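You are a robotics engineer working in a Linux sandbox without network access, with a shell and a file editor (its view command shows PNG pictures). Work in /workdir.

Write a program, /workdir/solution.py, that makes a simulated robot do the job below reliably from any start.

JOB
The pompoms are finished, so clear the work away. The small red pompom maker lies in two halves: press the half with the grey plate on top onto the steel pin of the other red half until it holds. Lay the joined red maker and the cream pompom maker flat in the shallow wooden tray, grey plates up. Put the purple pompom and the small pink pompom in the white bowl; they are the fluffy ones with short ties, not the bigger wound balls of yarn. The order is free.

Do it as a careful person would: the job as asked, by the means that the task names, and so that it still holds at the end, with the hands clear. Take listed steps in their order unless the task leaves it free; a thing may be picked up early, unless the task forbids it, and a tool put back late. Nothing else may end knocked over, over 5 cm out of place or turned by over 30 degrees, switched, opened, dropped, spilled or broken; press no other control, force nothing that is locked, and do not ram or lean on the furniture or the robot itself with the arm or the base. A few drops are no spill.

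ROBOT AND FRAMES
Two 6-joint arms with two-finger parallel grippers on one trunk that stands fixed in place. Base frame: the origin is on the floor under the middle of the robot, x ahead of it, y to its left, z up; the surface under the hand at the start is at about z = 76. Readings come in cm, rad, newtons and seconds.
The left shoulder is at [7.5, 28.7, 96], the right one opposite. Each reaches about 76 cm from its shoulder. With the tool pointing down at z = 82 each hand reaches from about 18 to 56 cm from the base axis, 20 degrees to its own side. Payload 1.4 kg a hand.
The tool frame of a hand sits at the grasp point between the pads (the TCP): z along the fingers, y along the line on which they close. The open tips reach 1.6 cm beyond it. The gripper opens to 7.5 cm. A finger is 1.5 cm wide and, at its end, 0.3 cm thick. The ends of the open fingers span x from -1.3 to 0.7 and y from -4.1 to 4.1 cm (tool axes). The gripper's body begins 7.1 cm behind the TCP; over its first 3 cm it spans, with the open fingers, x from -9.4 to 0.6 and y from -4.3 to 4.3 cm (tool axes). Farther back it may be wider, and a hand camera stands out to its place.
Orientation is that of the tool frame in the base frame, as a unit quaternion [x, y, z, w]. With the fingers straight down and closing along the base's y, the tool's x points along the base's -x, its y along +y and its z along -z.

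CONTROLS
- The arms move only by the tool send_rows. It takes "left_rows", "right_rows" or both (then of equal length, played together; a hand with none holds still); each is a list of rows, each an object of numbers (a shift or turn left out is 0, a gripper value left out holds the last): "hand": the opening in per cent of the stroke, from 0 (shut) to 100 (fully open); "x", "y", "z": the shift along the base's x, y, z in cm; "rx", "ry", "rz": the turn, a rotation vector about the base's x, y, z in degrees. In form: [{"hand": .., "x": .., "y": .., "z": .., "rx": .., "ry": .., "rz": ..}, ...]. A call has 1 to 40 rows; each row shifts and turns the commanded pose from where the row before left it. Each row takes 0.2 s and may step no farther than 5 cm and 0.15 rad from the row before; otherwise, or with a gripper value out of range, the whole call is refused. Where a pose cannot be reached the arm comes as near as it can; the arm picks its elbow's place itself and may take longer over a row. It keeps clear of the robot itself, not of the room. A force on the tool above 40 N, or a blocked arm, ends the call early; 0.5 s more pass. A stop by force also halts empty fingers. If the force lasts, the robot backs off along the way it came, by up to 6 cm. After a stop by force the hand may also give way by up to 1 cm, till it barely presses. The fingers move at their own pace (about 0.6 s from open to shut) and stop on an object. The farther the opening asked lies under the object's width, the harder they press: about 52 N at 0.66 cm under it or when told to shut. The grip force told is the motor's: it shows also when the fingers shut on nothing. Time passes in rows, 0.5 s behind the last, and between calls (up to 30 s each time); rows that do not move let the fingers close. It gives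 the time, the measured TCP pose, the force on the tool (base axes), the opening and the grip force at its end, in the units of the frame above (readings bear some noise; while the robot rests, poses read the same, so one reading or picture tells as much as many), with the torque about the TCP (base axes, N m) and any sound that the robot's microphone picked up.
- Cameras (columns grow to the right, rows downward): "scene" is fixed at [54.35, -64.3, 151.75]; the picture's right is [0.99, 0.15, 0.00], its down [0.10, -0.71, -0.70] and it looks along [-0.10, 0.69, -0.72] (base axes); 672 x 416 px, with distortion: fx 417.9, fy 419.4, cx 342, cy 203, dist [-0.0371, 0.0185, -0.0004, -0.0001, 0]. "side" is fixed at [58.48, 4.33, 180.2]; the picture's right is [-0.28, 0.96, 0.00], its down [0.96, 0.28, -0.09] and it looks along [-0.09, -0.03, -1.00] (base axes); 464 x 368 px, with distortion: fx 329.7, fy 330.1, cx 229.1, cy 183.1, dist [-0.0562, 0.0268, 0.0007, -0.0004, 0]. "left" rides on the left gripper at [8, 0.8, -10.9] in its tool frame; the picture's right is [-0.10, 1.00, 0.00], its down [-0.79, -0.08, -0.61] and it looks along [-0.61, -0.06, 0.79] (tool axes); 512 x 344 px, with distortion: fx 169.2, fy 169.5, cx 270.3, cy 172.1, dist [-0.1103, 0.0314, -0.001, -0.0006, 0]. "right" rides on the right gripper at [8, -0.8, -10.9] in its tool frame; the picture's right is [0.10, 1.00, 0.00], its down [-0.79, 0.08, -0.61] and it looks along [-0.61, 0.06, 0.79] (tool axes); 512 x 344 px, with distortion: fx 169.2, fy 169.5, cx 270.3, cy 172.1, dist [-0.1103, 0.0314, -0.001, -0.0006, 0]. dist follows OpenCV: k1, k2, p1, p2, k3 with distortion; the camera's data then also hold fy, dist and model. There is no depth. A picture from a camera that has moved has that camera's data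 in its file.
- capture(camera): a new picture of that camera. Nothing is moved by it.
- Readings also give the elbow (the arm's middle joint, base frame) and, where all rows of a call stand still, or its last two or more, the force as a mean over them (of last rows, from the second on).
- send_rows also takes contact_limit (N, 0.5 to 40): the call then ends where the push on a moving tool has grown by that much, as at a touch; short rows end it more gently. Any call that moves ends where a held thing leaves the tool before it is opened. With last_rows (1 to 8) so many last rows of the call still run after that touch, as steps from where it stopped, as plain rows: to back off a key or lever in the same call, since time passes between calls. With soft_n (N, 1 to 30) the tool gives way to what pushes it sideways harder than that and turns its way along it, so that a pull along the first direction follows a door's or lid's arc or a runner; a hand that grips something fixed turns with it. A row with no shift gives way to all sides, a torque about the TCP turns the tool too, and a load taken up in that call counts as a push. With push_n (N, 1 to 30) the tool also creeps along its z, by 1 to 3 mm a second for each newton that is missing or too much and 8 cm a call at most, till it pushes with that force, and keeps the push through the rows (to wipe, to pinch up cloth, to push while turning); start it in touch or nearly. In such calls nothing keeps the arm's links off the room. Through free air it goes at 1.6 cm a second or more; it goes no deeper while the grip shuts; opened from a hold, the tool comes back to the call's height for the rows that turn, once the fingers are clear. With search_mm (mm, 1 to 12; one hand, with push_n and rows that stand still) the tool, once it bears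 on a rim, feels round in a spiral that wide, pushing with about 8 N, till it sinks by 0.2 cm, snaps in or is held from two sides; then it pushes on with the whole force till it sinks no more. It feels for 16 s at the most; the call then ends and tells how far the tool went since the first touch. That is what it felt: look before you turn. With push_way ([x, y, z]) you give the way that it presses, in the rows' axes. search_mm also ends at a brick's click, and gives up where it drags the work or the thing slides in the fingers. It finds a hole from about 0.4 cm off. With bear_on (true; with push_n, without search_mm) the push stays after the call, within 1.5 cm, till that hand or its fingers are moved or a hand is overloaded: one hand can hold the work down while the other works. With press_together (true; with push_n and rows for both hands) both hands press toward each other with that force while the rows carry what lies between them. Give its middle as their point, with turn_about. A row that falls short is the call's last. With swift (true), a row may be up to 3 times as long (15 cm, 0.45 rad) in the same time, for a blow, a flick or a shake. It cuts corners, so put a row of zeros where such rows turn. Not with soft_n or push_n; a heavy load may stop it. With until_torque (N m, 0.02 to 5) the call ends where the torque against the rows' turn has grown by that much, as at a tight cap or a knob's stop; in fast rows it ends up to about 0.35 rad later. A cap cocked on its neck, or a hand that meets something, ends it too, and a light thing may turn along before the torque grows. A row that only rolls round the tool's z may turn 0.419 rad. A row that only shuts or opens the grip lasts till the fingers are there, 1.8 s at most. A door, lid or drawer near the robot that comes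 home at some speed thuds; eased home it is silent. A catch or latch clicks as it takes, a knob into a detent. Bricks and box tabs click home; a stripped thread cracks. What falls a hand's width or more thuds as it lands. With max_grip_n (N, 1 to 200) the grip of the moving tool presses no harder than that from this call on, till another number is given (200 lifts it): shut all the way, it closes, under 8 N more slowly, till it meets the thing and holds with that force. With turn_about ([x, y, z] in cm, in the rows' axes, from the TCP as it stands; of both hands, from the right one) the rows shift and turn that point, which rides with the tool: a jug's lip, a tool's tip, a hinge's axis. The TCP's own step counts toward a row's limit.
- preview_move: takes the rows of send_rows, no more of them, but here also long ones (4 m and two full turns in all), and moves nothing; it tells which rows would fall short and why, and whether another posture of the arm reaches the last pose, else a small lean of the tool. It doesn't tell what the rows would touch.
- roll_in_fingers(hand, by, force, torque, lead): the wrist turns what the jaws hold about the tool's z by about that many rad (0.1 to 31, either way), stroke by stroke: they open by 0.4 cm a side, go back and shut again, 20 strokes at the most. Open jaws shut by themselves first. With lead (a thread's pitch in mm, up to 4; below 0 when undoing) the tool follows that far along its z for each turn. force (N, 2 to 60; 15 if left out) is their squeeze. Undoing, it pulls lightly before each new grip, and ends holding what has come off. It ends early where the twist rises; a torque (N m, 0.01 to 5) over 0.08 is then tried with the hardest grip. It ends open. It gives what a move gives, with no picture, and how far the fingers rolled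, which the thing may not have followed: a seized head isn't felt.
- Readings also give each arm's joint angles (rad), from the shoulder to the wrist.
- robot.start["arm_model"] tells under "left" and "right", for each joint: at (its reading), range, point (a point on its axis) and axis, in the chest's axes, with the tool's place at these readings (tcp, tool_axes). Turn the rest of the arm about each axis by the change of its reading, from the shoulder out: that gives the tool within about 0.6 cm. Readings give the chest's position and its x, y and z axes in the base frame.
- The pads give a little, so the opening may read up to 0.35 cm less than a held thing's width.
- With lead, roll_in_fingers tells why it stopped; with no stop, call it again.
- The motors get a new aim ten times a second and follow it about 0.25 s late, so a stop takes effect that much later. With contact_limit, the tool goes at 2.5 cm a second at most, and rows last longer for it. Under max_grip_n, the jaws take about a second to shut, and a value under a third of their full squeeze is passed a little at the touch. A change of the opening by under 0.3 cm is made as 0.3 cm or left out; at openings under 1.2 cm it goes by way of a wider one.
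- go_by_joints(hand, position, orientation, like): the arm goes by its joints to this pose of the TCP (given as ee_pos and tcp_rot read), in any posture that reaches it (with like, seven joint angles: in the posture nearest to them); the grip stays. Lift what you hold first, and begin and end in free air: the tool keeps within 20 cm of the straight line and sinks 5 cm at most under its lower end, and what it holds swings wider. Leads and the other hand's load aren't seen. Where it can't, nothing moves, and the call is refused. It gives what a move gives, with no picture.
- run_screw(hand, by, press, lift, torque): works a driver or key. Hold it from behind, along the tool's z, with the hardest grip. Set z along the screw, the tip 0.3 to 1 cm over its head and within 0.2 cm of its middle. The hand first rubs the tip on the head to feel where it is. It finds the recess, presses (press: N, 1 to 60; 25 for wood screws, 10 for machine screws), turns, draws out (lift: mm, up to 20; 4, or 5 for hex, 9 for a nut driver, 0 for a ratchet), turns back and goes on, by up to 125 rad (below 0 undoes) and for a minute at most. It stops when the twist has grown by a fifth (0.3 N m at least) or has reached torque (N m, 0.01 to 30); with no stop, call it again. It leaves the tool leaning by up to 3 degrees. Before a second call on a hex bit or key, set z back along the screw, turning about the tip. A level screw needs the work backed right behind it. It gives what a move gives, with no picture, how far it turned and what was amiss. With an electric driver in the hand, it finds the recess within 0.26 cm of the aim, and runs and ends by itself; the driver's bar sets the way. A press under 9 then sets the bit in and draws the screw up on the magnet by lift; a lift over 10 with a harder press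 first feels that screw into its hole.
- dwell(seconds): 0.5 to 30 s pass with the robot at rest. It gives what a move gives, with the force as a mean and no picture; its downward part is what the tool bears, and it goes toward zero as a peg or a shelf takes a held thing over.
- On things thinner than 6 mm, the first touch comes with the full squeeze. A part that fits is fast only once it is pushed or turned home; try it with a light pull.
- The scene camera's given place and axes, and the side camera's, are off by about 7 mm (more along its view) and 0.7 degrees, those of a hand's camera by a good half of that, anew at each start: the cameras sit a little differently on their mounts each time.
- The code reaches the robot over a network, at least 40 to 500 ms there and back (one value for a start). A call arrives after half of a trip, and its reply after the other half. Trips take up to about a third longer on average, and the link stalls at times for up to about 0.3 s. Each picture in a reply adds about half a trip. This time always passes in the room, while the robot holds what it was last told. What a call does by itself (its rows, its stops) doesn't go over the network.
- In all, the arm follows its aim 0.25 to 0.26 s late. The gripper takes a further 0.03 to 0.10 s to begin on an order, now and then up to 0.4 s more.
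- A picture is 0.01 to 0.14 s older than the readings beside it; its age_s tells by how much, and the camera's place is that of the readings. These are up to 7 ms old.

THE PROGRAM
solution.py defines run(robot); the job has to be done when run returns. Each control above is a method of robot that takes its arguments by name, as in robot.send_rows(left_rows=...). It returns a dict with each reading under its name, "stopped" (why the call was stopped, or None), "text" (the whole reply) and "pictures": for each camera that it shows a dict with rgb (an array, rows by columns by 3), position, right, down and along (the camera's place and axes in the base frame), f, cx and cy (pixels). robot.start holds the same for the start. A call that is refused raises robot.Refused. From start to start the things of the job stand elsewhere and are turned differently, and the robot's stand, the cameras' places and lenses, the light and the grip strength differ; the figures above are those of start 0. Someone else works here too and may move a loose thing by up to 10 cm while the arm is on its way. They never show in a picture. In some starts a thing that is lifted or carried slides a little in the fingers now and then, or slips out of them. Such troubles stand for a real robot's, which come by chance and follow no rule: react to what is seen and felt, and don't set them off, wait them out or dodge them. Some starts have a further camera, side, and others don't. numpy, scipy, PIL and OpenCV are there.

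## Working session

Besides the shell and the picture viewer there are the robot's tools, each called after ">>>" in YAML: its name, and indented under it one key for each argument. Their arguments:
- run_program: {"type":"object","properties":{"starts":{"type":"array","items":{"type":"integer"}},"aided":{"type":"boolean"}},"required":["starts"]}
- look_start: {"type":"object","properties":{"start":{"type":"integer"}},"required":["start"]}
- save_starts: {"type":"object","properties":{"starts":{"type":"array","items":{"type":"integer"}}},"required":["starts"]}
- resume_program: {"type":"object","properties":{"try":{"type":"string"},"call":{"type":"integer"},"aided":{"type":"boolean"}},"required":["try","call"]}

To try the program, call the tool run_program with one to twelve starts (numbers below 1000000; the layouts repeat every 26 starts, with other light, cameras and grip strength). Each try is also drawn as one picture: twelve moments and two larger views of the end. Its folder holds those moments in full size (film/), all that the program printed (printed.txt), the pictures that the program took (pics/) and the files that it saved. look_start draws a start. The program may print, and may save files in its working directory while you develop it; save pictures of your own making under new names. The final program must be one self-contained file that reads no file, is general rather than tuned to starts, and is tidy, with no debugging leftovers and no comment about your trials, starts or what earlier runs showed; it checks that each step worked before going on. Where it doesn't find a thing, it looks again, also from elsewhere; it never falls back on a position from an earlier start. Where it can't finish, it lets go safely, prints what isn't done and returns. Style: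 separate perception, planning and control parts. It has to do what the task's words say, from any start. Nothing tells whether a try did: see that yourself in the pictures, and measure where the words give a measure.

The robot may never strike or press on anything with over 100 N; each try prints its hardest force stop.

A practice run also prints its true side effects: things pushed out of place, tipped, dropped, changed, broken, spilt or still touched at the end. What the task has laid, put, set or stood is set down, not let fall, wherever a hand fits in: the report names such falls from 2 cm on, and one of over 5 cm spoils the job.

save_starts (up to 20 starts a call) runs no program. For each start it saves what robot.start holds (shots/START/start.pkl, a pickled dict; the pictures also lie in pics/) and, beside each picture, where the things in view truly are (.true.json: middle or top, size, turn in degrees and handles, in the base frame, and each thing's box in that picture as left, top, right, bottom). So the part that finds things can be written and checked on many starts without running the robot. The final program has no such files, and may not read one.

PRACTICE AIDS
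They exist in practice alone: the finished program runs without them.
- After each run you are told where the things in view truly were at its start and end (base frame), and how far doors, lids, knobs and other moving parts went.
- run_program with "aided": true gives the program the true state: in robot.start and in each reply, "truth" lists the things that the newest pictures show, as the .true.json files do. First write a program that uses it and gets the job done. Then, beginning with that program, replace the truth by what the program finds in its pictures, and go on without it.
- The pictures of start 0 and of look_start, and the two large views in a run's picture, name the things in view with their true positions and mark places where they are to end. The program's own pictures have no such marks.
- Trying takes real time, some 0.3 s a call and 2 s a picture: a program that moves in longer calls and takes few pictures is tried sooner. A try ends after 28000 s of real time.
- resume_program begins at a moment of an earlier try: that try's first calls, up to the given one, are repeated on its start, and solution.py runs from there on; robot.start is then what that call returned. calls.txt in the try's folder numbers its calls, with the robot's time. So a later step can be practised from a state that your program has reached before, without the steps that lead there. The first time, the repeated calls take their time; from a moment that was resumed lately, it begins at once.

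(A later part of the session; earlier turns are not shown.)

>>> run_program:
  starts: [52,53,54,55,56,57]
  aided: true

```text
start 52: the program ran to its end; ended at 688 s after 448 calls; force stops 0; side effects: none; picture: runs/024_start52/film.png
truly, at the start (base frame, cm): pompom maker middle [51.8, -3.1, 76.8], turned 114.0 degrees; wooden tray top [41.0, 17.2, 76.3], turned 95.0 degrees; pompom middle [70.9, -5.2, 78.6]; bowl top [68.4, -25.9, 76.8], turned 67.0 degrees; pompom middle [58.3, 15.0, 78.0]; wooden tray middle [41.0, 17.2, 77.5], turned 95.0 degrees; pompom maker half middle [46.0, -17.0, 76.8], turned -90.0 degrees; red first upper arch middle [45.3, -17.3, 76.5], turned to 0.0 degrees (shut 0.0, open 180.0); red second upper arch middle [46.7, -16.7, 76.5], turned to 0.0 degrees (shut 0.0, open 180.0); red second lower arch middle [51.3, -3.7, 77.1], turned to 0.0 degrees (shut 0.0, open 180.0); red first lower arch middle [52.3, -2.5, 77.1], turned to 0.0 degrees (shut 0.0, open 180.0); cream first upper arch middle [60.9, 0.7, 78.1], turned to 0.0 degrees (shut 0.0, open 180.0); pompom maker half middle [62.0, 1.0, 78.5], turned -90.0 degrees; cream first lower arch middle [60.9, 0.7, 77.2], turned to 0.0 degrees (shut 0.0, open 180.0)
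truly, at the end (base frame, cm): wooden tray top [41.0, 17.2, 76.3], turned 95.0 degrees; pompom middle [69.8, -25.6, 79.6]; bowl top [68.4, -25.9, 76.8], turned 67.0 degrees; pompom middle [64.4, -25.3, 80.4]; cream second upper arch middle [40.7, 24.3, 78.5], turned to 0.0 degrees (shut 0.0, open 180.0); pompom maker half middle [40.5, 23.2, 78.9], turned -24.0 degrees; cream first upper arch middle [40.4, 22.0, 78.5], turned to 0.0 degrees (shut 0.0, open 180.0); cream first lower arch middle [40.4, 22.0, 77.6], turned to 0.0 degrees (shut 0.0, open 180.0); wooden tray middle [41.0, 17.2, 77.5], turned 95.0 degrees; orange first upper arch middle [59.9, 45.4, 78.1], turned to 0.0 degrees (shut 0.0, open 180.0); orange first lower arch middle [59.9, 45.4, 77.2], turned to 0.0 degrees (shut 0.0, open 180.0); pompom maker half middle [61.5, 45.5, 78.5], turned -98.0 degrees; red second upper arch middle [38.9, 10.7, 78.6], turned to 0.0 degrees (shut 0.0, open 180.0); pompom maker half middle [38.5, 10.1, 78.9], turned -56.0 degrees; index card middle [57.5, -60.5, 76.1], turned -87.0 degrees; red first lower arch middle [38.9, 10.7, 77.5], turned to 0.0 degrees (shut 0.0, open 180.0)
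truly, parts that move: red first upper arch turns from 0 (shut) to 180 (open) degrees: 0 at the start, 0 to 0 on the way, 0 at the end; red second upper arch turns from 0 (shut) to 180 (open) degrees: 0 at the start, 0 to 0 on the way, 0 at the end; red second lower arch turns from 0 (shut) to 180 (open) degrees: 0 at the start, 0 to 0 on the way, 0 at the end; red first lower arch turns from 0 (shut) to 180 (open) degrees: 0 at the start, 0 to 0 on the way, 0 at the end; cream first upper arch turns from 0 (shut) to 180 (open) degrees: 0 at the start, 0 to 0 on the way, 0 at the end; cream first lower arch turns from 0 (shut) to 180 (open) degrees: 0 at the start, 0 to 0 on the way, 0 at the end; orange first upper arch turns from 0 (shut) to 180 (open) degrees: 0 at the start, 0 to 0 on the way, 0 at the end; orange first lower arch turns from 0 (shut) to 180 (open) degrees: 0 at the start, 0 to 0 on the way, 0 at the end
Looking again: the left arm was stopped: the held thing left the tool.
Done: both makers lie in the tray and both pompoms in the bowl.
calls 448 pictures 70 time 688.4 cpu 72

start 53: the program ran to its end; ended at 1668 s after 698 calls; force stops 0; side effects: maker cream was dropped, not set down; pompom maker was let fall 7 cm into its place; picture: runs/024_start53/film.png
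truly, at the start (base frame, cm): pompom maker middle [39.1, -7.9, 76.8], turned 98.0 degrees; wooden tray top [38.1, 19.8, 76.3], turned -79.0 degrees; pompom middle [70.9, -10.2, 78.6]; bowl top [66.3, -27.4, 76.8], turned -7.0 degrees; pompom middle [58.3, 10.0, 78.0]; red second lower arch middle [38.5, -8.3, 77.1], turned to 0.0 degrees (shut 0.0, open 180.0); red first lower arch middle [39.7, -7.5, 77.1], turned to 0.0 degrees (shut 0.0, open 180.0); wooden tray middle [38.1, 19.8, 77.5], turned -79.0 degrees; pompom maker half middle [46.0, -22.0, 76.8], turned -90.0 degrees; red first upper arch middle [45.3, -22.4, 76.5], turned to 0.0 degrees (shut 0.0, open 180.0); red second upper arch middle [46.7, -21.7, 76.5], turned to 0.0 degrees (shut 0.0, open 180.0); cream first upper arch middle [60.9, -4.3, 78.1], turned to 0.0 degrees (shut 0.0, open 180.0); pompom maker half middle [62.0, -4.0, 78.5], turned -90.0 degrees; cream first lower arch middle [60.9, -4.3, 77.2], turned to 0.0 degrees (shut 0.0, open 180.0); cream second upper arch middle [63.1, -3.7, 78.1], turned to 0.0 degrees (shut 0.0, open 180.0); cream second lower arch middle [63.1, -3.7, 77.2], turned to 0.0 degrees (shut 0.0, open 180.0)
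truly, at the end (base frame, cm): pompom maker middle [39.1, -8.0, 76.8], turned 100.0 degrees; wooden tray top [38.1, 19.8, 76.3], turned -79.0 degrees; pompom middle [39.8, -1.8, 79.0]; bowl top [66.3, -27.4, 76.8], turned -7.0 degrees; pompom middle [32.1, 0.2, 78.0]; wooden tray middle [38.1, 19.8, 77.5], turned -79.0 degrees; orange first upper arch middle [59.9, 40.4, 78.1], turned to 0.0 degrees (shut 0.0, open 180.0); cream first upper arch middle [40.3, 12.9, 78.5], turned to 0.0 degrees (shut 0.0, open 180.0); comb middle [57.5, 58.0, 76.2], turned -82.0 degrees; red second upper arch middle [43.3, -16.1, 77.1], turned to 0.0 degrees (shut 0.0, open 180.0); orange first lower arch middle [59.9, 40.4, 77.2], turned to 0.0 degrees (shut 0.0, open 180.0); cream first lower arch middle [40.3, 12.9, 77.6], turned to 0.0 degrees (shut 0.0, open 180.0); pompom maker half middle [41.1, 12.1, 78.9], turned -150.0 degrees; pompom maker half middle [61.5, 40.5, 78.5], turned -98.0 degrees; pompom maker half middle [43.2, -15.4, 76.8], turned 39.0 degrees; red first upper arch middle [43.0, -14.6, 77.1], turned to 0.0 degrees (shut 0.0, open 180.0)
truly, parts that move: red second lower arch turns from 0 (shut) to 180 (open) degrees: 0 at the start, 0 to 0 on the way, 0 at the end; red first lower arch turns from 0 (shut) to 180 (open) degrees: 0 at the start, 0 to 0 on the way, 0 at the end; red first upper arch turns from 0 (shut) to 180 (open) degrees: 0 at the start, 0 to 0 on the way, 0 at the end; red second upper arch turns from 0 (shut) to 180 (open) degrees: 0 at the start, 0 to 0 on the way, 0 at the end; cream first upper arch turns from 0 (shut) to 180 (open) degrees: 0 at the start, 0 to 0 on the way, 0 at the end; cream first lower arch turns from 0 (shut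) to 180 (open) degrees: 0 at the start, 0 to 0 on the way, 0 at the end; cream second upper arch turns from 0 (shut) to 180 (open) degrees: 0 at the start, 0 to 0 on the way, 0 at the end; cream second lower arch turns from 0 (shut) to 180 (open) degrees: 0 at the start, 0 to 0 on the way, 0 at the end
Looking again: the right arm was stopped: the held thing left the tool.
Looking again: the red half with the grey plate is not to be seen.
Looking again: the red half with the grey plate is not to be seen.
Looking again: the red half with the grey plate is not to be seen.
Looking again: the red half with the grey plate is not to be seen.
Looking again: the red half with the grey plate is not to be seen.
Looking again: the red half with the grey plate is not to be seen.
Looking again: the red half with the grey plate is not to be seen.
Looking again: the red half with the grey plate is not to be seen.
Looking again: the right arm was stopped: the held thing left the tool.
Looking again: there is no good way to take the purple pompom.
Looking again: there is no good way to take the purple pompom.
Looking again: there is no good way to put the purple pompom down.
Looking again: the fingers have missed the purple pompom.
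Looking again: the fingers have missed the purple pompom.
Looking again: the fingers have missed the purple pompom.
Looking again: the fingers have missed the purple pompom.
Looking again: the fingers have missed the purple pompom.
Looking again: the fingers have missed the purple pompom.
Looking again: the fingers have missed the pink pompom.
Looking again: the fingers have missed the pink pompom.
Looking again: the fingers have missed the pink pompom.
Looking again: the left arm was stopped: the held thing left the tool.
Looking again: the fingers have missed the pink pompom.
Looking again: the fingers have missed the pink pompom.
Looking again: the fingers have missed the pink pompom.
Looking again: the fingers have missed the pink pompom.
Looking again: the fingers have missed the pink pompom.
Not done: the red halves are not joined and not in the tray.
Not done: the purple pompom is not in the white bowl.
Not done: the pink pompom is not in the white bowl.
calls 698 pictures 193 time 1668.1 cpu 254

start 54: the program ran to its end; ended at 446 s after 272 calls; force stops 0; side effects: pompom maker was let fall 5 cm into its place; picture: runs/024_start54/film.png
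truly, at the start (base frame, cm): pompom maker middle [32.4, -11.5, 76.8], turned -81.0 degrees; wooden tray top [32.1, 7.7, 76.3], turned -10.0 degrees; pompom middle [60.9, -10.2, 78.6]; bowl top [57.4, -28.2, 76.8], turned 143.0 degrees; pompom middle [48.3, 10.0, 78.0]; red first lower arch middle [31.8, -12.0, 77.1], turned to 0.0 degrees (shut 0.0, open 180.0); wooden tray middle [32.1, 7.7, 77.5], turned -10.0 degrees; red second lower arch middle [33.0, -11.1, 77.1], turned to 0.0 degrees (shut 0.0, open 180.0); pompom maker half middle [36.0, -22.0, 76.8], turned -90.0 degrees; red first upper arch middle [35.3, -22.4, 76.5], turned to 0.0 degrees (shut 0.0, open 180.0); red second upper arch middle [36.7, -21.7, 76.5], turned to 0.0 degrees (shut 0.0, open 180.0); cream first upper arch middle [50.9, -4.3, 78.1], turned to 0.0 degrees (shut 0.0, open 180.0); pompom maker half middle [52.0, -4.0, 78.5], turned -90.0 degrees; cream first lower arch middle [50.9, -4.3, 77.2], turned to 0.0 degrees (shut 0.0, open 180.0); cream second upper arch middle [53.1, -3.7, 78.1], turned to 0.0 degrees (shut 0.0, open 180.0); pompom tie middle [53.0, 7.3, 76.4]
truly, at the end (base frame, cm): pompom maker middle [25.4, 8.3, 77.2], turned 143.0 degrees; wooden tray top [30.8, 5.9, 76.3], turned -17.0 degrees; pompom middle [59.0, -27.7, 79.7]; pompom middle [54.6, -30.5, 79.9]; orange first upper arch middle [49.9, 40.4, 78.1], turned to 0.0 degrees (shut 0.0, open 180.0); orange first lower arch middle [49.9, 40.4, 77.2], turned to 0.0 degrees (shut 0.0, open 180.0); pompom maker half middle [51.5, 40.5, 78.5], turned -98.0 degrees; comb middle [47.5, 58.0, 76.2], turned -82.0 degrees; pompom maker middle [51.5, 40.5, 76.8], turned -98.0 degrees; orange second upper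 arch middle [53.1, 40.6, 78.1], turned to -0.0 degrees (shut 0.0, open 180.0); orange second lower arch middle [53.1, 40.6, 77.2], turned to -0.0 degrees (shut 0.0, open 180.0); index card middle [47.5, -65.5, 76.1], turned -87.0 degrees; red first upper arch middle [25.5, 9.0, 78.6], turned to 0.0 degrees (shut 0.0, open 180.0); pompom maker half middle [25.4, 8.3, 78.9], turned 148.0 degrees; red first lower arch middle [25.5, 9.0, 77.5], turned to 0.0 degrees (shut 0.0, open 180.0); pompom tie middle [55.9, -26.4, 80.6]
truly, parts that move: red first lower arch turns from 0 (shut) to 180 (open) degrees: 0 at the start, 0 to 0 on the way, 0 at the end; red second lower arch turns from 0 (shut) to 180 (open) degrees: 0 at the start, 0 to 0 on the way, 0 at the end; red first upper arch turns from 0 (shut) to 180 (open) degrees: 0 at the start, 0 to 0 on the way, 0 at the end; red second upper arch turns from 0 (shut) to 180 (open) degrees: 0 at the start, 0 to 0 on the way, 0 at the end; cream first upper arch turns from 0 (shut) to 180 (open) degrees: 0 at the start, 0 to 0 on the way, 0 at the end; cream first lower arch turns from 0 (shut) to 180 (open) degrees: 0 at the start, 0 to 0 on the way, 0 at the end; cream second upper arch turns from 0 (shut) to 180 (open) degrees: 0 at the start, 0 to 0 on the way, 0 at the end; orange first upper arch turns from 0 (shut) to 180 (open) degrees: 0 at the start, 0 to 0 on the way, 0 at the end
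Looking again: the right arm was stopped: the held thing left the tool.
Done: both makers lie in the tray and both pompoms in the bowl.
calls 272 pictures 43 time 445.7 cpu 54

start 55: the program ran to its end; ended at 502 s after 333 calls; force stops 0; side effects: none; picture: runs/024_start55/film.png
truly, at the start (base frame, cm): pompom maker middle [43.0, -10.3, 76.8], turned 144.0 degrees; wooden tray top [32.8, 19.9, 76.3], turned -49.0 degrees; pompom middle [65.9, -10.2, 78.6]; bowl top [68.4, -27.8, 76.8], turned 179.0 degrees; pompom middle [53.3, 10.0, 78.0]; wooden tray middle [32.8, 19.9, 77.5], turned -49.0 degrees; red first lower arch middle [43.1, -9.6, 77.1], turned to 0.0 degrees (shut 0.0, open 180.0); red second lower arch middle [42.9, -11.1, 77.1], turned to 0.0 degrees (shut 0.0, open 180.0); pompom maker half middle [41.0, -22.0, 76.8], turned -90.0 degrees; red first upper arch middle [40.3, -22.4, 76.5], turned to 0.0 degrees (shut 0.0, open 180.0); red second upper arch middle [41.7, -21.7, 76.5], turned to 0.0 degrees (shut 0.0, open 180.0); cream first upper arch middle [55.9, -4.3, 78.1], turned to 0.0 degrees (shut 0.0, open 180.0); pompom tie middle [58.0, 7.3, 76.4]; pompom maker half middle [57.0, -4.0, 78.5], turned -90.0 degrees; index card middle [52.5, -65.5, 76.1], turned -87.0 degrees; cream first lower arch middle [55.9, -4.3, 77.2], turned to 0.0 degrees (shut 0.0, open 180.0)
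truly, at the end (base frame, cm): wooden tray top [32.8, 19.9, 76.3], turned -49.0 degrees; pompom middle [70.0, -27.7, 79.7]; bowl top [68.4, -27.8, 76.8], turned 179.0 degrees; pompom middle [65.1, -26.3, 80.1]; pompom maker half middle [29.1, 24.6, 78.9], turned -108.0 degrees; red first upper arch middle [28.4, 24.5, 78.6], turned to 0.0 degrees (shut 0.0, open 180.0); red second upper arch middle [29.9, 24.8, 78.6], turned to 0.0 degrees (shut 0.0, open 180.0); red first lower arch middle [29.9, 24.8, 77.5], turned to 0.0 degrees (shut 0.0, open 180.0); red second lower arch middle [28.4, 24.4, 77.5], turned to 0.0 degrees (shut 0.0, open 180.0); wooden tray middle [32.8, 19.9, 77.5], turned -49.0 degrees; orange first upper arch middle [54.9, 40.4, 78.1], turned to 0.0 degrees (shut 0.0, open 180.0); cream first upper arch middle [36.5, 16.4, 78.5], turned to 0.0 degrees (shut 0.0, open 180.0); orange first lower arch middle [54.9, 40.4, 77.2], turned to 0.0 degrees (shut 0.0, open 180.0); pompom maker half middle [37.3, 15.7, 78.9], turned -150.0 degrees; cream first lower arch middle [36.5, 16.5, 77.6], turned to 0.0 degrees (shut 0.0, open 180.0); comb middle [52.5, 58.0, 76.2], turned -82.0 degrees
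truly, parts that move: red first lower arch turns from 0 (shut) to 180 (open) degrees: 0 at the start, 0 to 0 on the way, 0 at the end; red second lower arch turns from 0 (shut) to 180 (open) degrees: 0 at the start, 0 to 0 on the way, 0 at the end; red first upper arch turns from 0 (shut) to 180 (open) degrees: 0 at the start, 0 to 0 on the way, 0 at the end; red second upper arch turns from 0 (shut) to 180 (open) degrees: 0 at the start, 0 to 0 on the way, 0 at the end; cream first upper arch turns from 0 (shut) to 180 (open) degrees: 0 at the start, 0 to 0 on the way, 0 at the end; cream first lower arch turns from 0 (shut) to 180 (open) degrees: 0 at the start, 0 to 0 on the way, 0 at the end; orange first upper arch turns from 0 (shut) to 180 (open) degrees: 0 at the start, 0 to 0 on the way, 0 at the end; orange first lower arch turns from 0 (shut) to 180 (open) degrees: 0 at the start, 0 to 0 on the way, 0 at the end
Done: both makers lie in the tray and both pompoms in the bowl.
calls 333 pictures 51 time 502.1 cpu 50

start 56: the program ran to its end; ended at 851 s after 509 calls; force stops 0; side effects: pompom maker was let fall 5 cm into its place; picture: runs/024_start56/film.png
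truly, at the start (base frame, cm): pompom maker middle [46.6, -2.3, 76.8], turned 54.0 degrees; wooden tray top [32.1, 37.0, 76.3], turned 116.0 degrees; pompom middle [65.9, -0.2, 78.6]; bowl top [60.0, -22.1, 76.8], turned 24.0 degrees; pompom middle [53.3, 20.0, 78.0]; wooden tray middle [32.1, 37.0, 77.5], turned 116.0 degrees; index card middle [52.5, -55.5, 76.1], turned -87.0 degrees; red second lower arch middle [45.8, -2.2, 77.1], turned to 0.0 degrees (shut 0.0, open 180.0); red first lower arch middle [47.4, -2.4, 77.1], turned to 0.0 degrees (shut 0.0, open 180.0); cream first upper arch middle [55.9, 5.7, 78.1], turned to 0.0 degrees (shut 0.0, open 180.0); pompom maker half middle [57.0, 6.0, 78.5], turned -90.0 degrees; pompom tie middle [58.0, 17.3, 76.4]; cream first lower arch middle [55.9, 5.7, 77.2], turned to 0.0 degrees (shut 0.0, open 180.0); cream second upper arch middle [58.1, 6.3, 78.1], turned to 0.0 degrees (shut 0.0, open 180.0); cream second lower arch middle [58.1, 6.3, 77.2], turned to 0.0 degrees (shut 0.0, open 180.0); pompom maker half middle [41.0, -12.0, 76.8], turned -90.0 degrees
truly, at the end (base frame, cm): pompom maker middle [29.4, 42.6, 77.2], turned -34.0 degrees; wooden tray top [32.1, 37.0, 76.3], turned 116.0 degrees; pompom middle [60.1, -20.4, 79.5]; bowl top [60.0, -22.1, 76.8], turned 24.0 degrees; pompom middle [57.4, -24.5, 80.0]; pompom maker half middle [29.4, 42.6, 78.9], turned -34.0 degrees; red second upper arch middle [29.5, 43.4, 78.6], turned to 0.0 degrees (shut 0.0, open 180.0); red first upper arch middle [29.3, 41.8, 78.6], turned to 0.0 degrees (shut 0.0, open 180.0); red second lower arch middle [29.4, 43.4, 77.5], turned to 0.0 degrees (shut 0.0, open 180.0); red first lower arch middle [29.3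, 41.8, 77.5], turned to 0.0 degrees (shut 0.0, open 180.0); wooden tray middle [32.1, 37.0, 77.5], turned 116.0 degrees; cream second upper arch middle [33.3, 31.2, 78.5], turned to 0.0 degrees (shut 0.0, open 180.0); pompom maker half middle [34.3, 30.6, 78.9], turned 44.0 degrees; cream second lower arch middle [33.3, 31.2, 77.6], turned to 0.0 degrees (shut 0.0, open 180.0); cream first upper arch middle [35.3, 30.1, 78.5], turned to 0.0 degrees (shut 0.0, open 180.0); orange first upper arch middle [54.9, 50.4, 78.1], turned to 0.0 degrees (shut 0.0, open 180.0)
truly, parts that move: red second lower arch turns from 0 (shut) to 180 (open) degrees: 0 at the start, 0 to 0 on the way, 0 at the end; red first lower arch turns from 0 (shut) to 180 (open) degrees: 0 at the start, 0 to 0 on the way, 0 at the end; cream first upper arch turns from 0 (shut) to 180 (open) degrees: 0 at the start, 0 to 0 on the way, 0 at the end; cream first lower arch turns from 0 (shut) to 180 (open) degrees: 0 at the start, 0 to 0 on the way, 0 at the end; cream second upper arch turns from 0 (shut) to 180 (open) degrees: 0 at the start, 0 to 0 on the way, 0 at the end; cream second lower arch turns from 0 (shut) to 180 (open) degrees: 0 at the start, 0 to 0 on the way, 0 at the end; orange first upper arch turns from 0 (shut) to 180 (open) degrees: 0 at the start, 0 to 0 on the way, 0 at the end; orange first lower arch turns from 0 (shut) to 180 (open) degrees: 0 at the start, 0 to 0 on the way, 0 at the end
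Looking again: the right arm was stopped: the held thing left the tool.
Looking again: the red half with the grey plate is not where it was seen.
Looking again: the red half with the grey plate is not where it was seen.
Looking again: the left arm was stopped: the held thing left the tool.
Looking again: the left arm was stopped: the held thing left the tool.
Looking again: the right arm was stopped: the held thing left the tool.
Looking again: the right arm was stopped: the held thing left the tool.
Done: both makers lie in the tray and both pompoms in the bowl.
calls 509 pictures 86 time 850.8 cpu 120

start 57: the program ran to its end; ended at 536 s after 313 calls; force stops 0; side effects: none; picture: runs/024_start57/film.png
truly, at the start (base frame, cm): pompom maker middle [32.2, -0.2, 76.8], turned 178.0 degrees; wooden tray top [35.9, 30.8, 76.3], turned -62.0 degrees; pompom middle [65.9, -5.2, 78.6]; bowl top [62.0, -26.3, 76.8], turned 116.0 degrees; pompom middle [53.3, 15.0, 78.0]; red second lower arch middle [32.5, -0.9, 77.1], turned to 0.0 degrees (shut 0.0, open 180.0); red first lower arch middle [31.9, 0.5, 77.1], turned to 0.0 degrees (shut 0.0, open 180.0); pompom maker half middle [41.0, -17.0, 76.8], turned -90.0 degrees; wooden tray middle [35.9, 30.8, 77.5], turned -62.0 degrees; red first upper arch middle [40.3, -17.4, 76.5], turned to 0.0 degrees (shut 0.0, open 180.0); red second upper arch middle [41.7, -16.7, 76.5], turned to 0.0 degrees (shut 0.0, open 180.0); pompom tie middle [58.0, 12.3, 76.4]; cream first upper arch middle [55.9, 0.7, 78.1], turned to 0.0 degrees (shut 0.0, open 180.0); pompom maker half middle [57.0, 1.0, 78.5], turned -90.0 degrees; cream first lower arch middle [55.9, 0.7, 77.2], turned to 0.0 degrees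 (shut 0.0, open 180.0); cream second upper arch middle [58.1, 1.3, 78.1], turned to 0.0 degrees (shut 0.0, open 180.0)
truly, at the end (base frame, cm): wooden tray top [35.9, 30.8, 76.3], turned -62.0 degrees; pompom middle [61.7, -24.7, 79.5]; bowl top [62.0, -26.3, 76.8], turned 116.0 degrees; pompom middle [66.1, -26.8, 80.7]; pompom maker half middle [34.7, 37.3, 78.9], turned -91.0 degrees; red first upper arch middle [34.0, 37.0, 78.6], turned to 0.0 degrees (shut 0.0, open 180.0); red second upper arch middle [35.3, 37.7, 78.6], turned to 0.0 degrees (shut 0.0, open 180.0); red second lower arch middle [34.0, 37.0, 77.5], turned to 0.0 degrees (shut 0.0, open 180.0); red first lower arch middle [35.3, 37.7, 77.5], turned to 0.0 degrees (shut 0.0, open 180.0); wooden tray middle [35.9, 30.8, 77.5], turned -62.0 degrees; cream second upper arch middle [40.1, 27.5, 78.5], turned to 0.0 degrees (shut 0.0, open 180.0); pompom maker half middle [40.7, 26.5, 78.9], turned 10.0 degrees; cream second lower arch middle [40.2, 27.5, 77.6], turned to 0.0 degrees (shut 0.0, open 180.0); cream first upper arch middle [41.2, 25.5, 78.5], turned to 0.0 degrees (shut 0.0, open 180.0); cream first lower arch middle [41.2, 25.5, 77.6], turned to 0.0 degrees (shut 0.0, open 180.0); orange first upper arch middle [54.9, 45.4, 78.1], turned to 0.0 degrees (shut 0.0, open 180.0)
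truly, parts that move: red second lower arch turns from 0 (shut) to 180 (open) degrees: 0 at the start, 0 to 0 on the way, 0 at the end; red first lower arch turns from 0 (shut) to 180 (open) degrees: 0 at the start, 0 to 0 on the way, 0 at the end; red first upper arch turns from 0 (shut) to 180 (open) degrees: 0 at the start, 0 to 0 on the way, 0 at the end; red second upper arch turns from 0 (shut) to 180 (open) degrees: 0 at the start, 0 to 0 on the way, 0 at the end; cream first upper arch turns from 0 (shut) to 180 (open) degrees: 0 at the start, 0 to 0 on the way, 0 at the end; cream first lower arch turns from 0 (shut) to 180 (open) degrees: 0 at the start, 0 to 0 on the way, 0 at the end; cream second upper arch turns from 0 (shut) to 180 (open) degrees: 0 at the start, 0 to 0 on the way, 0 at the end; orange first upper arch turns from 0 (shut) to 180 (open) degrees: 0 at the start, 0 to 0 on the way, 0 at the end
Looking again: the left arm was stopped: the held thing left the tool.
Looking again: the right arm was stopped: the held thing left the tool.
Looking again: the right arm was stopped: the held thing left the tool.
Done: both makers lie in the tray and both pompoms in the bowl.
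calls 313 pictures 54 time 535.6 cpu 65
```

```bash
cd /workdir; grep -v "TEXT" runs/024_start53/trace.txt | cut -c1-200 | sed -n '1,22p;60,150p'
```

```text
FAULTS {'half': 'drop', 'red': 'drop', 'cream': 'drop', 'purple': 'host', 'pink': 'drop'}
#4 p1 SURVEY tray:[38.4 18.1]e1.7 bowl:[ 66.3 -27.8]e0.4 half:[ 46.  -22.4]e0.4 pin:[39.  -8.3]e0.4 cream:[62.  -4.4] purple:[ 70.9 -10.5]e0.3 pink:[58.4  9.7]e0.3 {'scene': [0.0, 0.0], 'side': [0.0, 
ERRAND half ('half', 'direct')
   #6 p2 see half 0.72 s1.0 [ 45.66 -22.    75.67] d [-0.3  0.4 -0.3] tilt [-1.5 -0.7] err [-0.3 -0. ]
   #6 grasp right lean 0 az -87
   #11 p3 see half 0.78 s1.0 [ 45.73 -21.86  75.65] d [ 0.1  0.1 -0. ] tilt [ 0.  -0.7] err [-0.3  0.1]
   #26 lowered, borne True off [0.29 0.05 0.08] lag 1.8
   #28 shut w 4.5 F 55.8
   #30 p4 hold half [-0.32 -0.    1.9 ] d [-0.1   0.36  0.  ] turn [0.4 0.6 0. ]
   FAULT let fall: half after 21/40 rows at [43.02, -12.69, 83.58]
   #33 SETBACK the right arm was stopped: the held thing left the tool
   #34 SETBACK the red half with the grey plate is not in the hand
#43 p7 SURVEY tray:[38.4 18.5]e1.3 bowl:[ 66.3 -26.2]e1.2 half:MISSING pin:[ 43.  -15.4]e8.5 cream:[62. -4.] purple:[ 70.9 -10.1]e0.1 pink:[58.4 10.1]e0.1 {'scene': [0.0, 0.0], 'side': [-0.0, 0.4]}
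   #45 p8 discover half False
   #47 p9 discover half False
   #49 p10 discover half False
   #53 p11 discover half False
   #55 p12 discover half False
   #57 p13 discover half False
   #59 p14 discover half False
   #59 SETBACK the red half with the grey plate is not to be seen
#64 p16 SURVEY tray:[38.4 18.5]e1.3 bowl:[ 66.3 -26.2]e1.2 half:MISSING pin:[ 43.  -15.4]e8.5 cream:[61.9 -4. ] purple:[ 70.9 -10.1]e0.1 pink:[58.4 10.1]e0.1 {'scene': [0.0, 0.0], 'side': [-0.0, 0.4]}
   #152 p54 discover half False
   #154 p55 discover half False
   #158 p56 discover half False
   #160 p57 discover half False
   #162 p58 discover half False
   #164 p59 discover half False
   #164 SETBACK the red half with the grey plate is not to be seen
#169 p61 SURVEY tray:[38.4 18.5]e1.3 bowl:[ 66.3 -26.2]e1.2 half:MISSING pin:[ 43.  -15.4]e8.5 cream:[62. -4.] purple:[ 70.9 -10.1]e0.1 pink:[58.4 10.1]e0.1 {'scene': [0.0, 0.0], 'side': [-0.0, 0.4]}
   #171 p62 discover half False
   #173 p63 discover half False
   #175 p64 discover half False
   #179 p65 discover half False
   #181 p66 discover half False
   #183 p67 discover half False
   #185 p68 discover half False
   #185 SETBACK the red half with the grey plate is not to be seen
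#190 p70 SURVEY tray:[38.4 18.5]e1.3 bowl:[ 66.3 -26.2]e1.2 half:MISSING pin:[ 43.  -15.4]e8.5 cream:[61.9 -4. ] purple:[ 70.9 -10.1]e0.1 pink:[58.4 10.1]e0.1 {'scene': [0.0, 0.0], 'side': [-0.0, 0.4]
   #192 p71 discover half False
   #194 p72 discover half False
   #196 p73 discover half False
   #200 p74 discover half False
   #202 p75 discover half False
   #204 p76 discover half False
   #206 p77 discover half False
   #206 SETBACK the red half with the grey plate is not to be seen
#211 p79 SURVEY tray:[38.4 18.5]e1.3 bowl:[ 66.3 -26.2]e1.2 half:MISSING pin:[ 43.  -15.4]e8.5 cream:[61.9 -4. ] purple:[ 70.9 -10.1]e0.1 pink:[58.4 10.1]e0.1 {'scene': [0.0, 0.0], 'side': [-0.0, 0.4]
ERRAND cream ('cream', 'direct')
   #214 p80 see cream 0.72 s0.9 [62.47 -3.4  75.76] d [ 0.5  0.6 -0.2] tilt [1.9 1.6] err [0.5 0.6]
   #214 grasp right lean 46 az 61
   #219 p81 see cream 0.59 s1.0 [62.36 -3.38 75.79] d [-0.1  0.   0. ] tilt [0.2 0.7] err [0.4 0.6]
   #249 shut w 6.52 F 55.5
   FAULT let fall: cream after 21/27 rows at [39.17, 13.05, 85.5]
   #255 SETBACK the right arm was stopped: the held thing left the tool
   #256 SETBACK the cream maker is not in the hand
#265 p85 SURVEY tray:[38.4 18.7]e1.1 bowl:[ 66.3 -26.2]e1.2 half:MISSING pin:[ 43.  -15.2]e8.3 cream:[39.7 12.9]e1.6 purple:[70.8 -9.7]e0.5 pink:[58.2  9.2]e0.8 {'scene': [0.0, 0.0], 'side': [-0.1, 0.
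   #268 p86 see tray 0.77 s0.6 [37.64 20.14 75.78] d [-0.7  1.4 -0.2] tilt [0.8 0.3] err [-0.5  0.3]
   #268 p86 see cream 0.63 s0.8 [41.53 12.96 75.98] d [  1.8   0.1 -11.2] tilt [-0.  -0.4] err [0.4 0.9]
   #268 CHECK ['cream'] True
#272 p88 SURVEY tray:[37.6 20.1]e0.6 bowl:[ 66.3 -26.2]e1.2 half:MISSING pin:[ 43.  -14.9]e8.1 purple:[70.8 -9.7]e0.5 pink:[58.2  9.2]e0.8 {'scene': [0.0, 0.0], 'side': [-0.1, 0.9]}
ERRAND purple ('purple', 'direct')
   #275 p89 see purple 0.97 s0.5 [ 70.53 -10.41  76.53] d [-0.3 -0.8  0.1] tilt [0.2 0.3] err [-0.4 -0.2]
   #277 p90 see purple 0.97 s0.6 [ 70.41 -10.4   76.48] d [-0.1  0.  -0. ] tilt [-0.1  0. ] err [-0.5 -0.2]
   #279 p91 see purple 0.98 s0.6 [ 70.41 -10.43  76.49] d [-0. -0.  0.] tilt [-0.1 -0.1] err [-0.5 -0.2]
   #281 p92 see purple 0.97 s0.6 [ 70.39 -10.49  76.5 ] d [-0.  -0.1  0. ] tilt [ 0.1 -0.1] err [-0.5 -0.3]
   #283 p93 see purple 0.98 s0.7 [ 70.47 -10.51  76.45] d [ 0.1 -0.  -0.1] tilt [0.2 0.1] err [-0.4 -0.3]
   #283 SETBACK there is no good way to take the purple pompom
#289 p95 SURVEY tray:[37.6 20.1]e0.6 bowl:[ 66.3 -26.2]e1.2 half:MISSING pin:[ 43.  -14.9]e8.1 purple:[ 70.5 -10.5]e0.5 pink:[58.2  9.2]e0.8 {'scene': [0.0, 0.0], 'side': [-0.1, 0.9]}
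ERRAND purple ('purple', 'direct')
   #292 p96 see purple 0.96 s0.6 [ 70.47 -10.89  76.59] d [ 0.  -0.4  0.1] tilt [-0.7 -0.3] err [-0.4 -0.7]
   #294 p97 see purple 0.98 s0.6 [ 70.45 -10.44  76.4 ] d [-0.   0.4 -0.2] tilt [-0.1  0.1] err [-0.5 -0.2]
   #296 p98 see purple 0.97 s0.6 [ 70.52 -11.12  76.66] d [ 0.1 -0.7  0.3] tilt [-0.5 -0.1] err [-0.4 -0.9]
   #298 p99 see purple 0.97 s0.6 [ 70.38 -10.43  76.44] d [-0.1  0.7 -0.2] tilt [0.2 0.2] err [-0.5 -0.2]
   #300 p100 see purple 0.97 s0.6 [ 70.56 -10.98  76.62] d [ 0.2 -0.6  0.2] tilt [ 0.1 -0. ] err [-0.3 -0.8]
   #300 SETBACK there is no good way to take the purple pompom
#306 p102 SURVEY tray:[37.6 20.1]e0.6 bowl:[ 66.3 -26.2]e1.2 half:MISSING pin:[ 43.  -14.9]e8.1 purple:[ 70.6 -11. ]e0.9 pink:[58.2  9.2]e0.8 {'scene': [0.0, 0.0], 'side': [-0.1, 0.9]}
ERRAND purple ('purple', 'direct')
   #309 p103 see purple 0.97 s0.6 [ 70.42 -10.44  76.43] d [-0.1  0.5 -0.2] tilt [-0.1 -0.1] err [-0.5 -0.2]
   #311 p104 see purple 0.97 s0.7 [ 70.64 -10.77  76.44] d [ 0.2 -0.3  0. ] tilt [-0.2  0.1] err [-0.3 -0.6]
   #311 grasp right lean 53 az 0
   #315 p105 see purple 0.96 s1.0 [ 70.88 -10.18  76.03] d [ 0.2  0.6 -0.4] tilt [-0.2 -0.6] err [-0.  0.]
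   #317 p106 see purple 0.94 s1.0 [ 70.92 -10.15  76.01] d [ 0.  0. -0.] tilt [-0.3  0.1] err [0. 0.]
   #340 shut w 1.87 F 5.9
   FAULT believed elsewhere: bowl [ 1.6 -9.8  0. ]
   #344 p108 see bowl NONE
   #346 p109 see bowl 0.95 s0.9 [ 66.44 -27.38  75.83] d [-1.5  8.6  0.2] tilt [ 2.1 -0.5] err [0.1 0. ]
   #349 p110 see bowl 0.99 s0.5 [ 66.76 -27.2   75.75] d [ 0.3  0.2 -0.1] tilt [ 2.2 -0.6] err [0.5 0.2]
   #351 p111 see bowl 0.99 s0.4 [ 66.79 -27.18  75.75] d [0. 0. 0.] tilt [ 1.9 -0.7] err [0.5 0.2]
   #353 p112 see bowl 0.99 s0.4 [ 66.76 -27.17  75.78] d [-0.  0.  0.] tilt [ 1.7 -0.4] err [0.5 0.2]
   #355 p113 see bowl 0.99 s0.5 [ 66.74 -27.27  75.8 ] d [-0.  -0.1  0. ] tilt [ 1.3 -0.3] err [0.4 0.1]
   #355 SETBACK there is no good way to put the purple pompom down
   #358 place [39. -3. 76.] cost 1.8 lean 0
   #360 lowered, borne True off [-0.   -0.02  1.73] lag 1.9
   #360 lowered, borne True off [-0.   -0.02  3.23] lag 1.9
#370 p117 SURVEY tray:[37.6 20.1]e0.6 bowl:[ 66.7 -27.3]e0.5 half:MISSING pin:[ 43.  -14.9]e8.0 purple:[39. -3.]e1.5 pink:[58.2  9.2]e0.8 {'scene': [0.0, 0.0], 'side': [-0.1, 0.9]}
ERRAND purple ('purple', 'direct')
   #373 p118 see purple 0.89 s1.0 [39.69 -1.68 76.35] d [ 0.7  1.3 -2.9] tilt [ 0.  -0.3] err [-0.1  0.1]
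   #375 p119 see purple 0.88 s1.0 [39.7  -1.73 76.59] d [ 0.  -0.1  0.2] tilt [ 0.  -0.3] err [-0.1  0.1]
   #375 grasp right lean 0 az 15
   #379 p120 see purple 0.89 s1.0 [39.77 -1.89 76.53] d [ 0.1 -0.2 -0.1] tilt [-0. -0.] err [-0.  -0.1]
   #379 lowered, borne True off [-0.17  0.11  5.77] lag 2.0
   #381 shut w 0.0 F 0.0
   #381 SETBACK the fingers have missed the purple pompom
#388 p122 SURVEY tray:[37.2 19.6]e0.9 bowl:[ 66.7 -27.3]e0.5 half:MISSING pin:[ 44.1 -15.7]e9.2 purple:[39.8 -1.9]e0.1 pink:[58.2  9.2]e0.8 {'scene': [0.0, 0.0], 'side': [-0.1, 0.6]}
ERRAND purple ('purple', 'direct')
   #391 p123 see purple 0.89 s1.0 [40.18 -1.7  76.97] d [0.4 0.2 0.4] tilt [-0.2 -0.3] err [0.4 0.1]
   #391 grasp right lean 0 az -225
   #395 p124 see purple 0.93 s1.0 [40.2  -1.76 76.95] d [ 0.  -0.1 -0. ] tilt [-0.1 -0.1] err [0.4 0. ]
   #395 lowered, borne True off [-0.04  0.12  5.88] lag 2.4
   #397 shut w 0.02 F 0.0
   #397 SETBACK the fingers have missed the purple pompom
#404 p126 SURVEY tray:[37.2 19.6]e0.9 bowl:[ 66.7 -27.3]e0.5 half:MISSING pin:[ 44.1 -15.7]e9.2 purple:[40.2 -1.8]e0.4 pink:[58.2  9.2]e0.8 {'scene': [0.0, 0.0], 'side': [-0.1, 0.6]}
```

View /workdir/runs/024_start53/film.png

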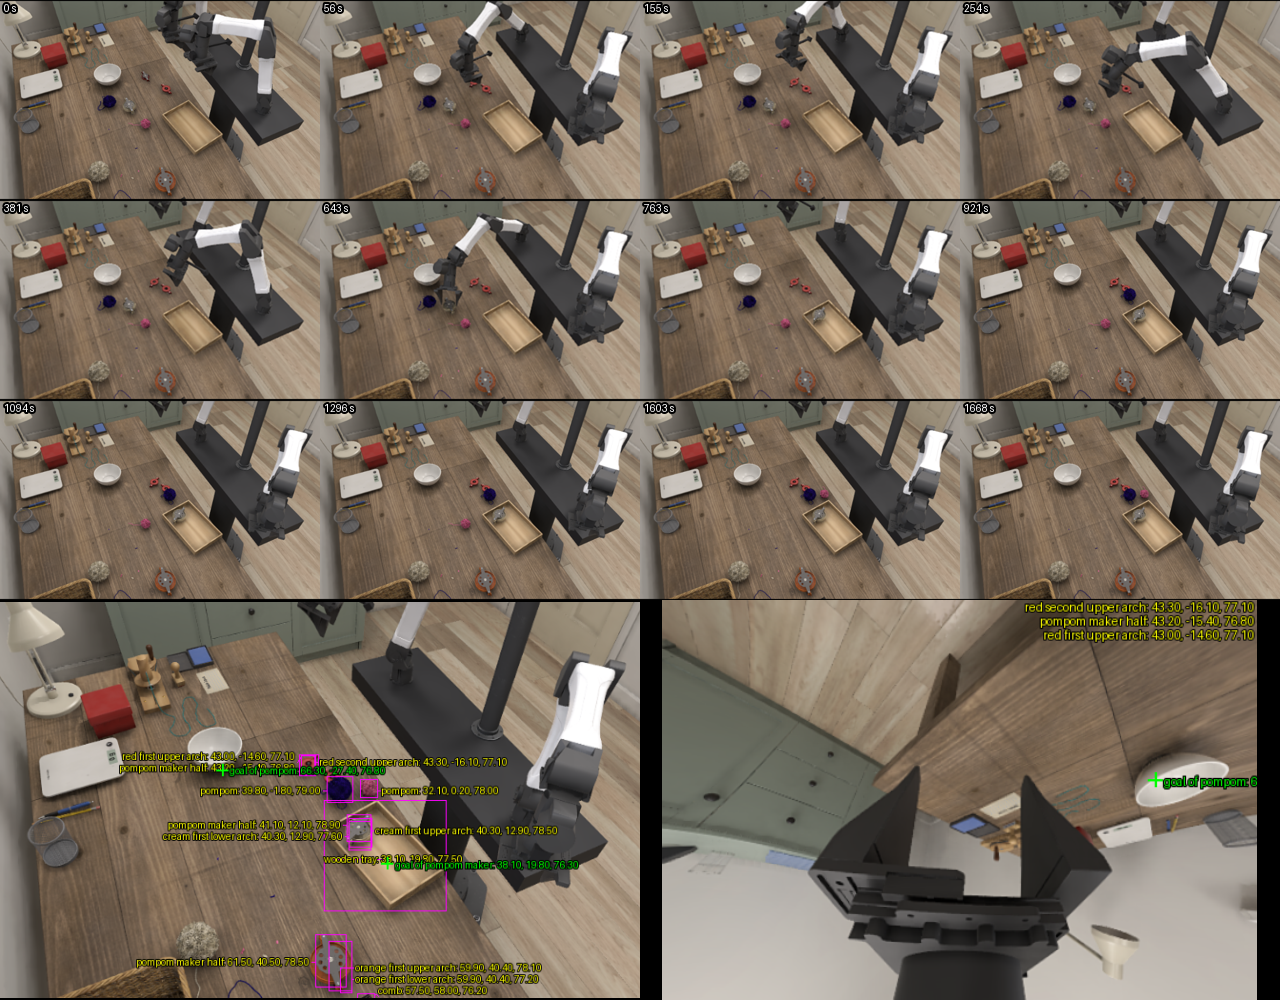

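```bash
cd /workdir; grep -v "TEXT" runs/024_start54/trace.txt | cut -c1-190 | sed -n '1,60p'; grep -h "travel<park" runs/023_start4*/moves.txt | cut -c1-100 | awk 'NR%6==0' | head -20
```

```text
FAULTS {'half': 'moved', 'red': 'host', 'cream': 'drop', 'purple': 'host', 'pink': 'moved'}
#4 p1 SURVEY tray:[31.5  7.2] bowl:[ 56.7 -28.8]e0.9 half:[ 35.2 -22.6]e1.0 pin:[ 31.6 -12.1]e1.0 cream:[51.3 -4.5] purple:[ 60.1 -10.7]e0.9 pink:[47.6  9.5]e0.8 {'scene': [0.0, 0.0], 'side'
ERRAND half ('half', 'direct')
   FAULT believed elsewhere: half [-6.   5.6  0. ]
   #6 p2 see half 0.90 s1.0 [ 36.71 -22.11  75.59] d [ 7.5 -5.1 -0.4] tilt [ 1.  -3.3] err [ 0.7 -0.1]
   #6 p2 nb  pin [ 32.94 -11.36  75.62] d [ 1.4  0.7 -0.4] err [0.5 0.1]
   #8 p3 see half 0.90 s1.0 [ 36.25 -22.29  75.75] d [-0.5 -0.2  0.2] tilt [ 0.7 -0.5] err [ 0.2 -0.3]
   #8 grasp right lean 0 az 81
   #13 p4 see half 0.90 s1.0 [ 36.12 -22.12  75.68] d [-0.1  0.2 -0.1] tilt [0.2 0.4] err [ 0.1 -0.1]
   #25 lowered, borne True off [-0.01 -0.04  0.17] lag 1.2
   #27 shut w 4.47 F 56.0
   #31 p6 see pin 0.93 s0.8 [ 32.73 -11.76  75.98] d [ 0.3 -0.4  0.3] tilt [-0.1 -0.2] err [ 0.3 -0.3]
   #31 place [ 32.73 -11.76  77.68] cost 0.4 lean 1
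   #41 p7 beneath 0.87 rel [ 0.02 -0.03  3.02] tilt [-0.1 -0.2] toolz 80.95 true [0.  0.  3.2] tilt 0
   #54 lowered, borne True off [0.09 0.01 1.6 ] lag 1.4
   #55 p8 beneath 0.87 rel [ 0.03 -0.09  1.69] tilt [ 0.1 -0. ] toolz 79.53 true [0.  0.  1.8] tilt 0
   #55 threaded True [0.1  0.02 1.69]
   #59 pressed snap=True z 79.49
   #63 p9 hold red [-0.43 -0.03  3.68] d [-0.16 -0.02  0.01] turn [ 0.9 -1.4 -0.2]
   #63 p9 left behind False table 0.00 true [0.  0.  1.7]
ONWARD direct
   FAULT believed elsewhere: tray [3.5 5.8 0. ]
   #65 p10 see tray 0.85 s0.6 [32.34  7.3  76.11] d [-3.9 -6.4  0.1] tilt [-1.   0.9] err [ 0.2 -0.4]
   #67 p11 see tray 0.85 s0.6 [32.37  7.36 76.18] d [0.  0.1 0.1] tilt [-0.9  0.5] err [ 0.3 -0.3]
   #67 place [26.44  8.3  76.58] cost 0.2 lean 2
   #84 lowered, borne True off [0.13 0.32 1.24] lag 1.9
   #93 p13 see tray 0.83 s0.8 [31.98  6.77 75.93] d [-0.4 -0.6 -0.3] tilt [2.2 1.1] err [-0.1 -0.9]
   #93 p13 see red 0.81 s1.0 [26.09  8.03 76.05] d [-0. -0. -0.] tilt [ 0.2 -0. ] err [-0.2 -1.3]
   #93 CHECK ['red'] True
#96 p15 SURVEY tray:[32.   6.8] bowl:[ 58.  -28.1]e0.6 cream:[52.5 -3.8] purple:[ 61.4 -10. ]e0.5 pink:[48.9 10.2]e0.6 {'scene': [0.0, 0.0], 'side': [1.3, 0.7]}
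ERRAND cream ('cream', 'direct')
   #99 p16 see cream 0.77 s1.0 [52.14 -3.53 75.65] d [-0.4  0.2 -0.4] tilt [0.5 0.8] err [0.1 0.5]
   #99 grasp right lean 28 az 81
   #103 p17 see cream 0.78 s1.0 [52.06 -3.55 75.62] d [-0.1 -0.  -0. ] tilt [-0.2  0.1] err [0.1 0.5]
   #128 shut w 6.5 F 56.4
   #131 p18 hold cream [0.3  0.04 1.98] d [-0.09  0.07  0.04] turn [-0.3 -0.9 -0.2]
   FAULT let fall: cream after 12/17 rows at [37.57, 6.18, 83.07]
   #134 SETBACK the right arm was stopped: the held thing left the tool
   #135 SETBACK the cream maker is not in the hand
#144 p21 SURVEY tray:[32.1  7.5] bowl:[ 57.4 -28.2]e0.0 cream:[37.9  6.5] purple:[ 60.5 -10. ]e0.4 pink:[48.3  9.6]e0.4 {'scene': [0.0, 0.0], 'side': [0.7, 0.6]}
   #146 p22 see tray 0.85 s0.8 [31.99  6.8  75.96] d [-0.1 -0.7  0.2] tilt [0.4 0. ] err [-0.1 -0.9]
   #146 p22 see cream 0.65 s1.0 [37.15  5.76 75.94] d [-0.8 -0.7 -9.3] tilt [0.5 0.6] err [ 0.1 -0.8]
   #146 CHECK ['cream'] True
#149 p24 SURVEY tray:[32.   6.8] bowl:[ 57.4 -28.2]e0.0 purple:[ 60.5 -10. ]e0.4 pink:[47.7  9.8]e0.7 {'scene': [0.0, 0.0], 'side': [0.7, 0.6]}
ERRAND purple ('purple', 'direct')
   #152 p25 see purple 0.96 s1.0 [ 60.77 -10.19  76.31] d [ 0.3 -0.1  0.3] tilt [ 0.4 -0.2] err [-0.1  0. ]
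   #152 grasp right lean 35 az 15
   #156 p26 see purple 0.96 s1.0 [ 60.84 -10.34  76.01] d [ 0.1 -0.1 -0.3] tilt [ 0.1 -0.3] err [-0.1 -0.1]
   #178 shut w 2.0 F 5.2
   FAULT believed elsewhere: bowl [-2.4 -9.   0. ]
   #182 p28 see bowl 0.94 s0.9 [ 57.6  -28.17  75.49] d [ 2.6  9.  -0.5] tilt [0.4 0.7] err [0.2 0.1]
   #184 p29 see bowl 0.96 s0.7 [ 57.72 -28.17  75.53] d [0.1 0.  0. ] tilt [0.7 0.7] err [0.3 0.1]
   #184 place [ 59.92 -28.17  77.54] cost 6.7 lean 28
   #207 p30 see bowl 0.99 s0.7 [ 57.75 -28.22  75.37] d [ 0.  -0.  -0.2] tilt [0.5 0.6] err [0.4 0.1]
   #207 p30 nb  purple [ 58.84 -27.68  77.11] d [-1.4  0.5 -0.5] err [-0.3  0.1]
   #207 p30 inbowl purple [1.5 0.4 1.5] err [0.2 0. ]
   #207 CHECK ['purple'] True
#210 p32 SURVEY tray:[32.   6.8] bowl:[ 57.8 -28.2]e0.4 pink:[47.7  9.8]e0.7 {'scene': [0.0, 0.0], 'side': [0.7, 0.6]}
ERRAND pink ('pink', 'direct')
   FAULT believed elsewhere: pink [-7.   2.7  0. ]
244 l travel<park pos [23.55 46.58 97.79] lag [-0.02  0.21 -0.21] [-0.   0.2  0.4] F [1.9, 0.7, 0.3]
176 r travel<park pos [ 23.92 -46.59  98.08] lag [ 0.36 -0.22  0.08] [-0.5  0.4 -0.3] F [2.3, -1.7, 
406 l travel<park pos [23.76 46.46 97.94] lag [ 0.18  0.11 -0.06] [ 0.1 -0.2  0. ] F [2.7, 0.8, 1.4]
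264 r travel<park pos [ 23.89 -46.42  97.81] lag [ 0.34 -0.05 -0.19] [-0.1 -0.3  0.6] F [1.8, -1.2, 
91 r travel<park pos [ 23.85 -46.46  97.86] lag [ 0.28 -0.12 -0.14] [-0.2  0.1  0.7] F [2.0, -1.5, 0
421 l travel<park pos [23.89 46.35 98.28] lag [ 0.32 -0.03  0.28] [ 0.4 -0.3 -0.1] F [2.6, 1.4, 0.8]
211 r travel<park pos [ 23.96 -46.46  98.16] lag [ 0.41 -0.11  0.16] [-0.3 -0.2  0.3] F [1.6, -0.9, 
1 r travel<park pos [ 23.56 -46.38  97.89] lag [ 0.01 -0.02 -0.11] [0.3 0.4 0.3] F [2.8, -1.4, 1.5] 
270 r travel<park pos [ 24.13 -46.64  98.31] lag [ 0.58 -0.28  0.31] [-0.2 -0.1  1.2] F [2.0, -0.5, 
2 l travel<park pos [23.6  46.32 97.9 ] lag [ 0.02 -0.05 -0.1 ] [-0.1  0.6  0.4] F [3.9, 0.7, 1.6] w
259 r travel<park pos [ 23.84 -46.3   98.19] lag [0.28 0.05 0.19] [-0.4 -0.2  0.1] F [3.3, -0.8, 1.9
1 r travel<park pos [ 23.75 -46.34  97.96] lag [ 0.19  0.02 -0.04] [-0.1  0.4 -0. ] F [2.6, -1.0, 2.
261 l travel<park pos [23.49 46.34 97.6 ] lag [-0.09 -0.02 -0.4 ] [-0.2  0.2  0.3] F [0.7, -0.4, -2.
2 l travel<park pos [23.54 46.36 98.11] lag [-0.04  0.    0.11] [-0.2  0.4  0.4] F [2.0, 0.8, 2.4] w
286 r travel<park pos [ 23.91 -46.54  97.74] lag [ 0.35 -0.18 -0.26] [-0.2 -0.3  0.1] F [1.5, -0.1, 
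216 r travel<park pos [ 23.95 -46.51  97.72] lag [ 0.38 -0.14 -0.28] [-0.1 -0.1  0.3] F [2.3, -1.7, 
```

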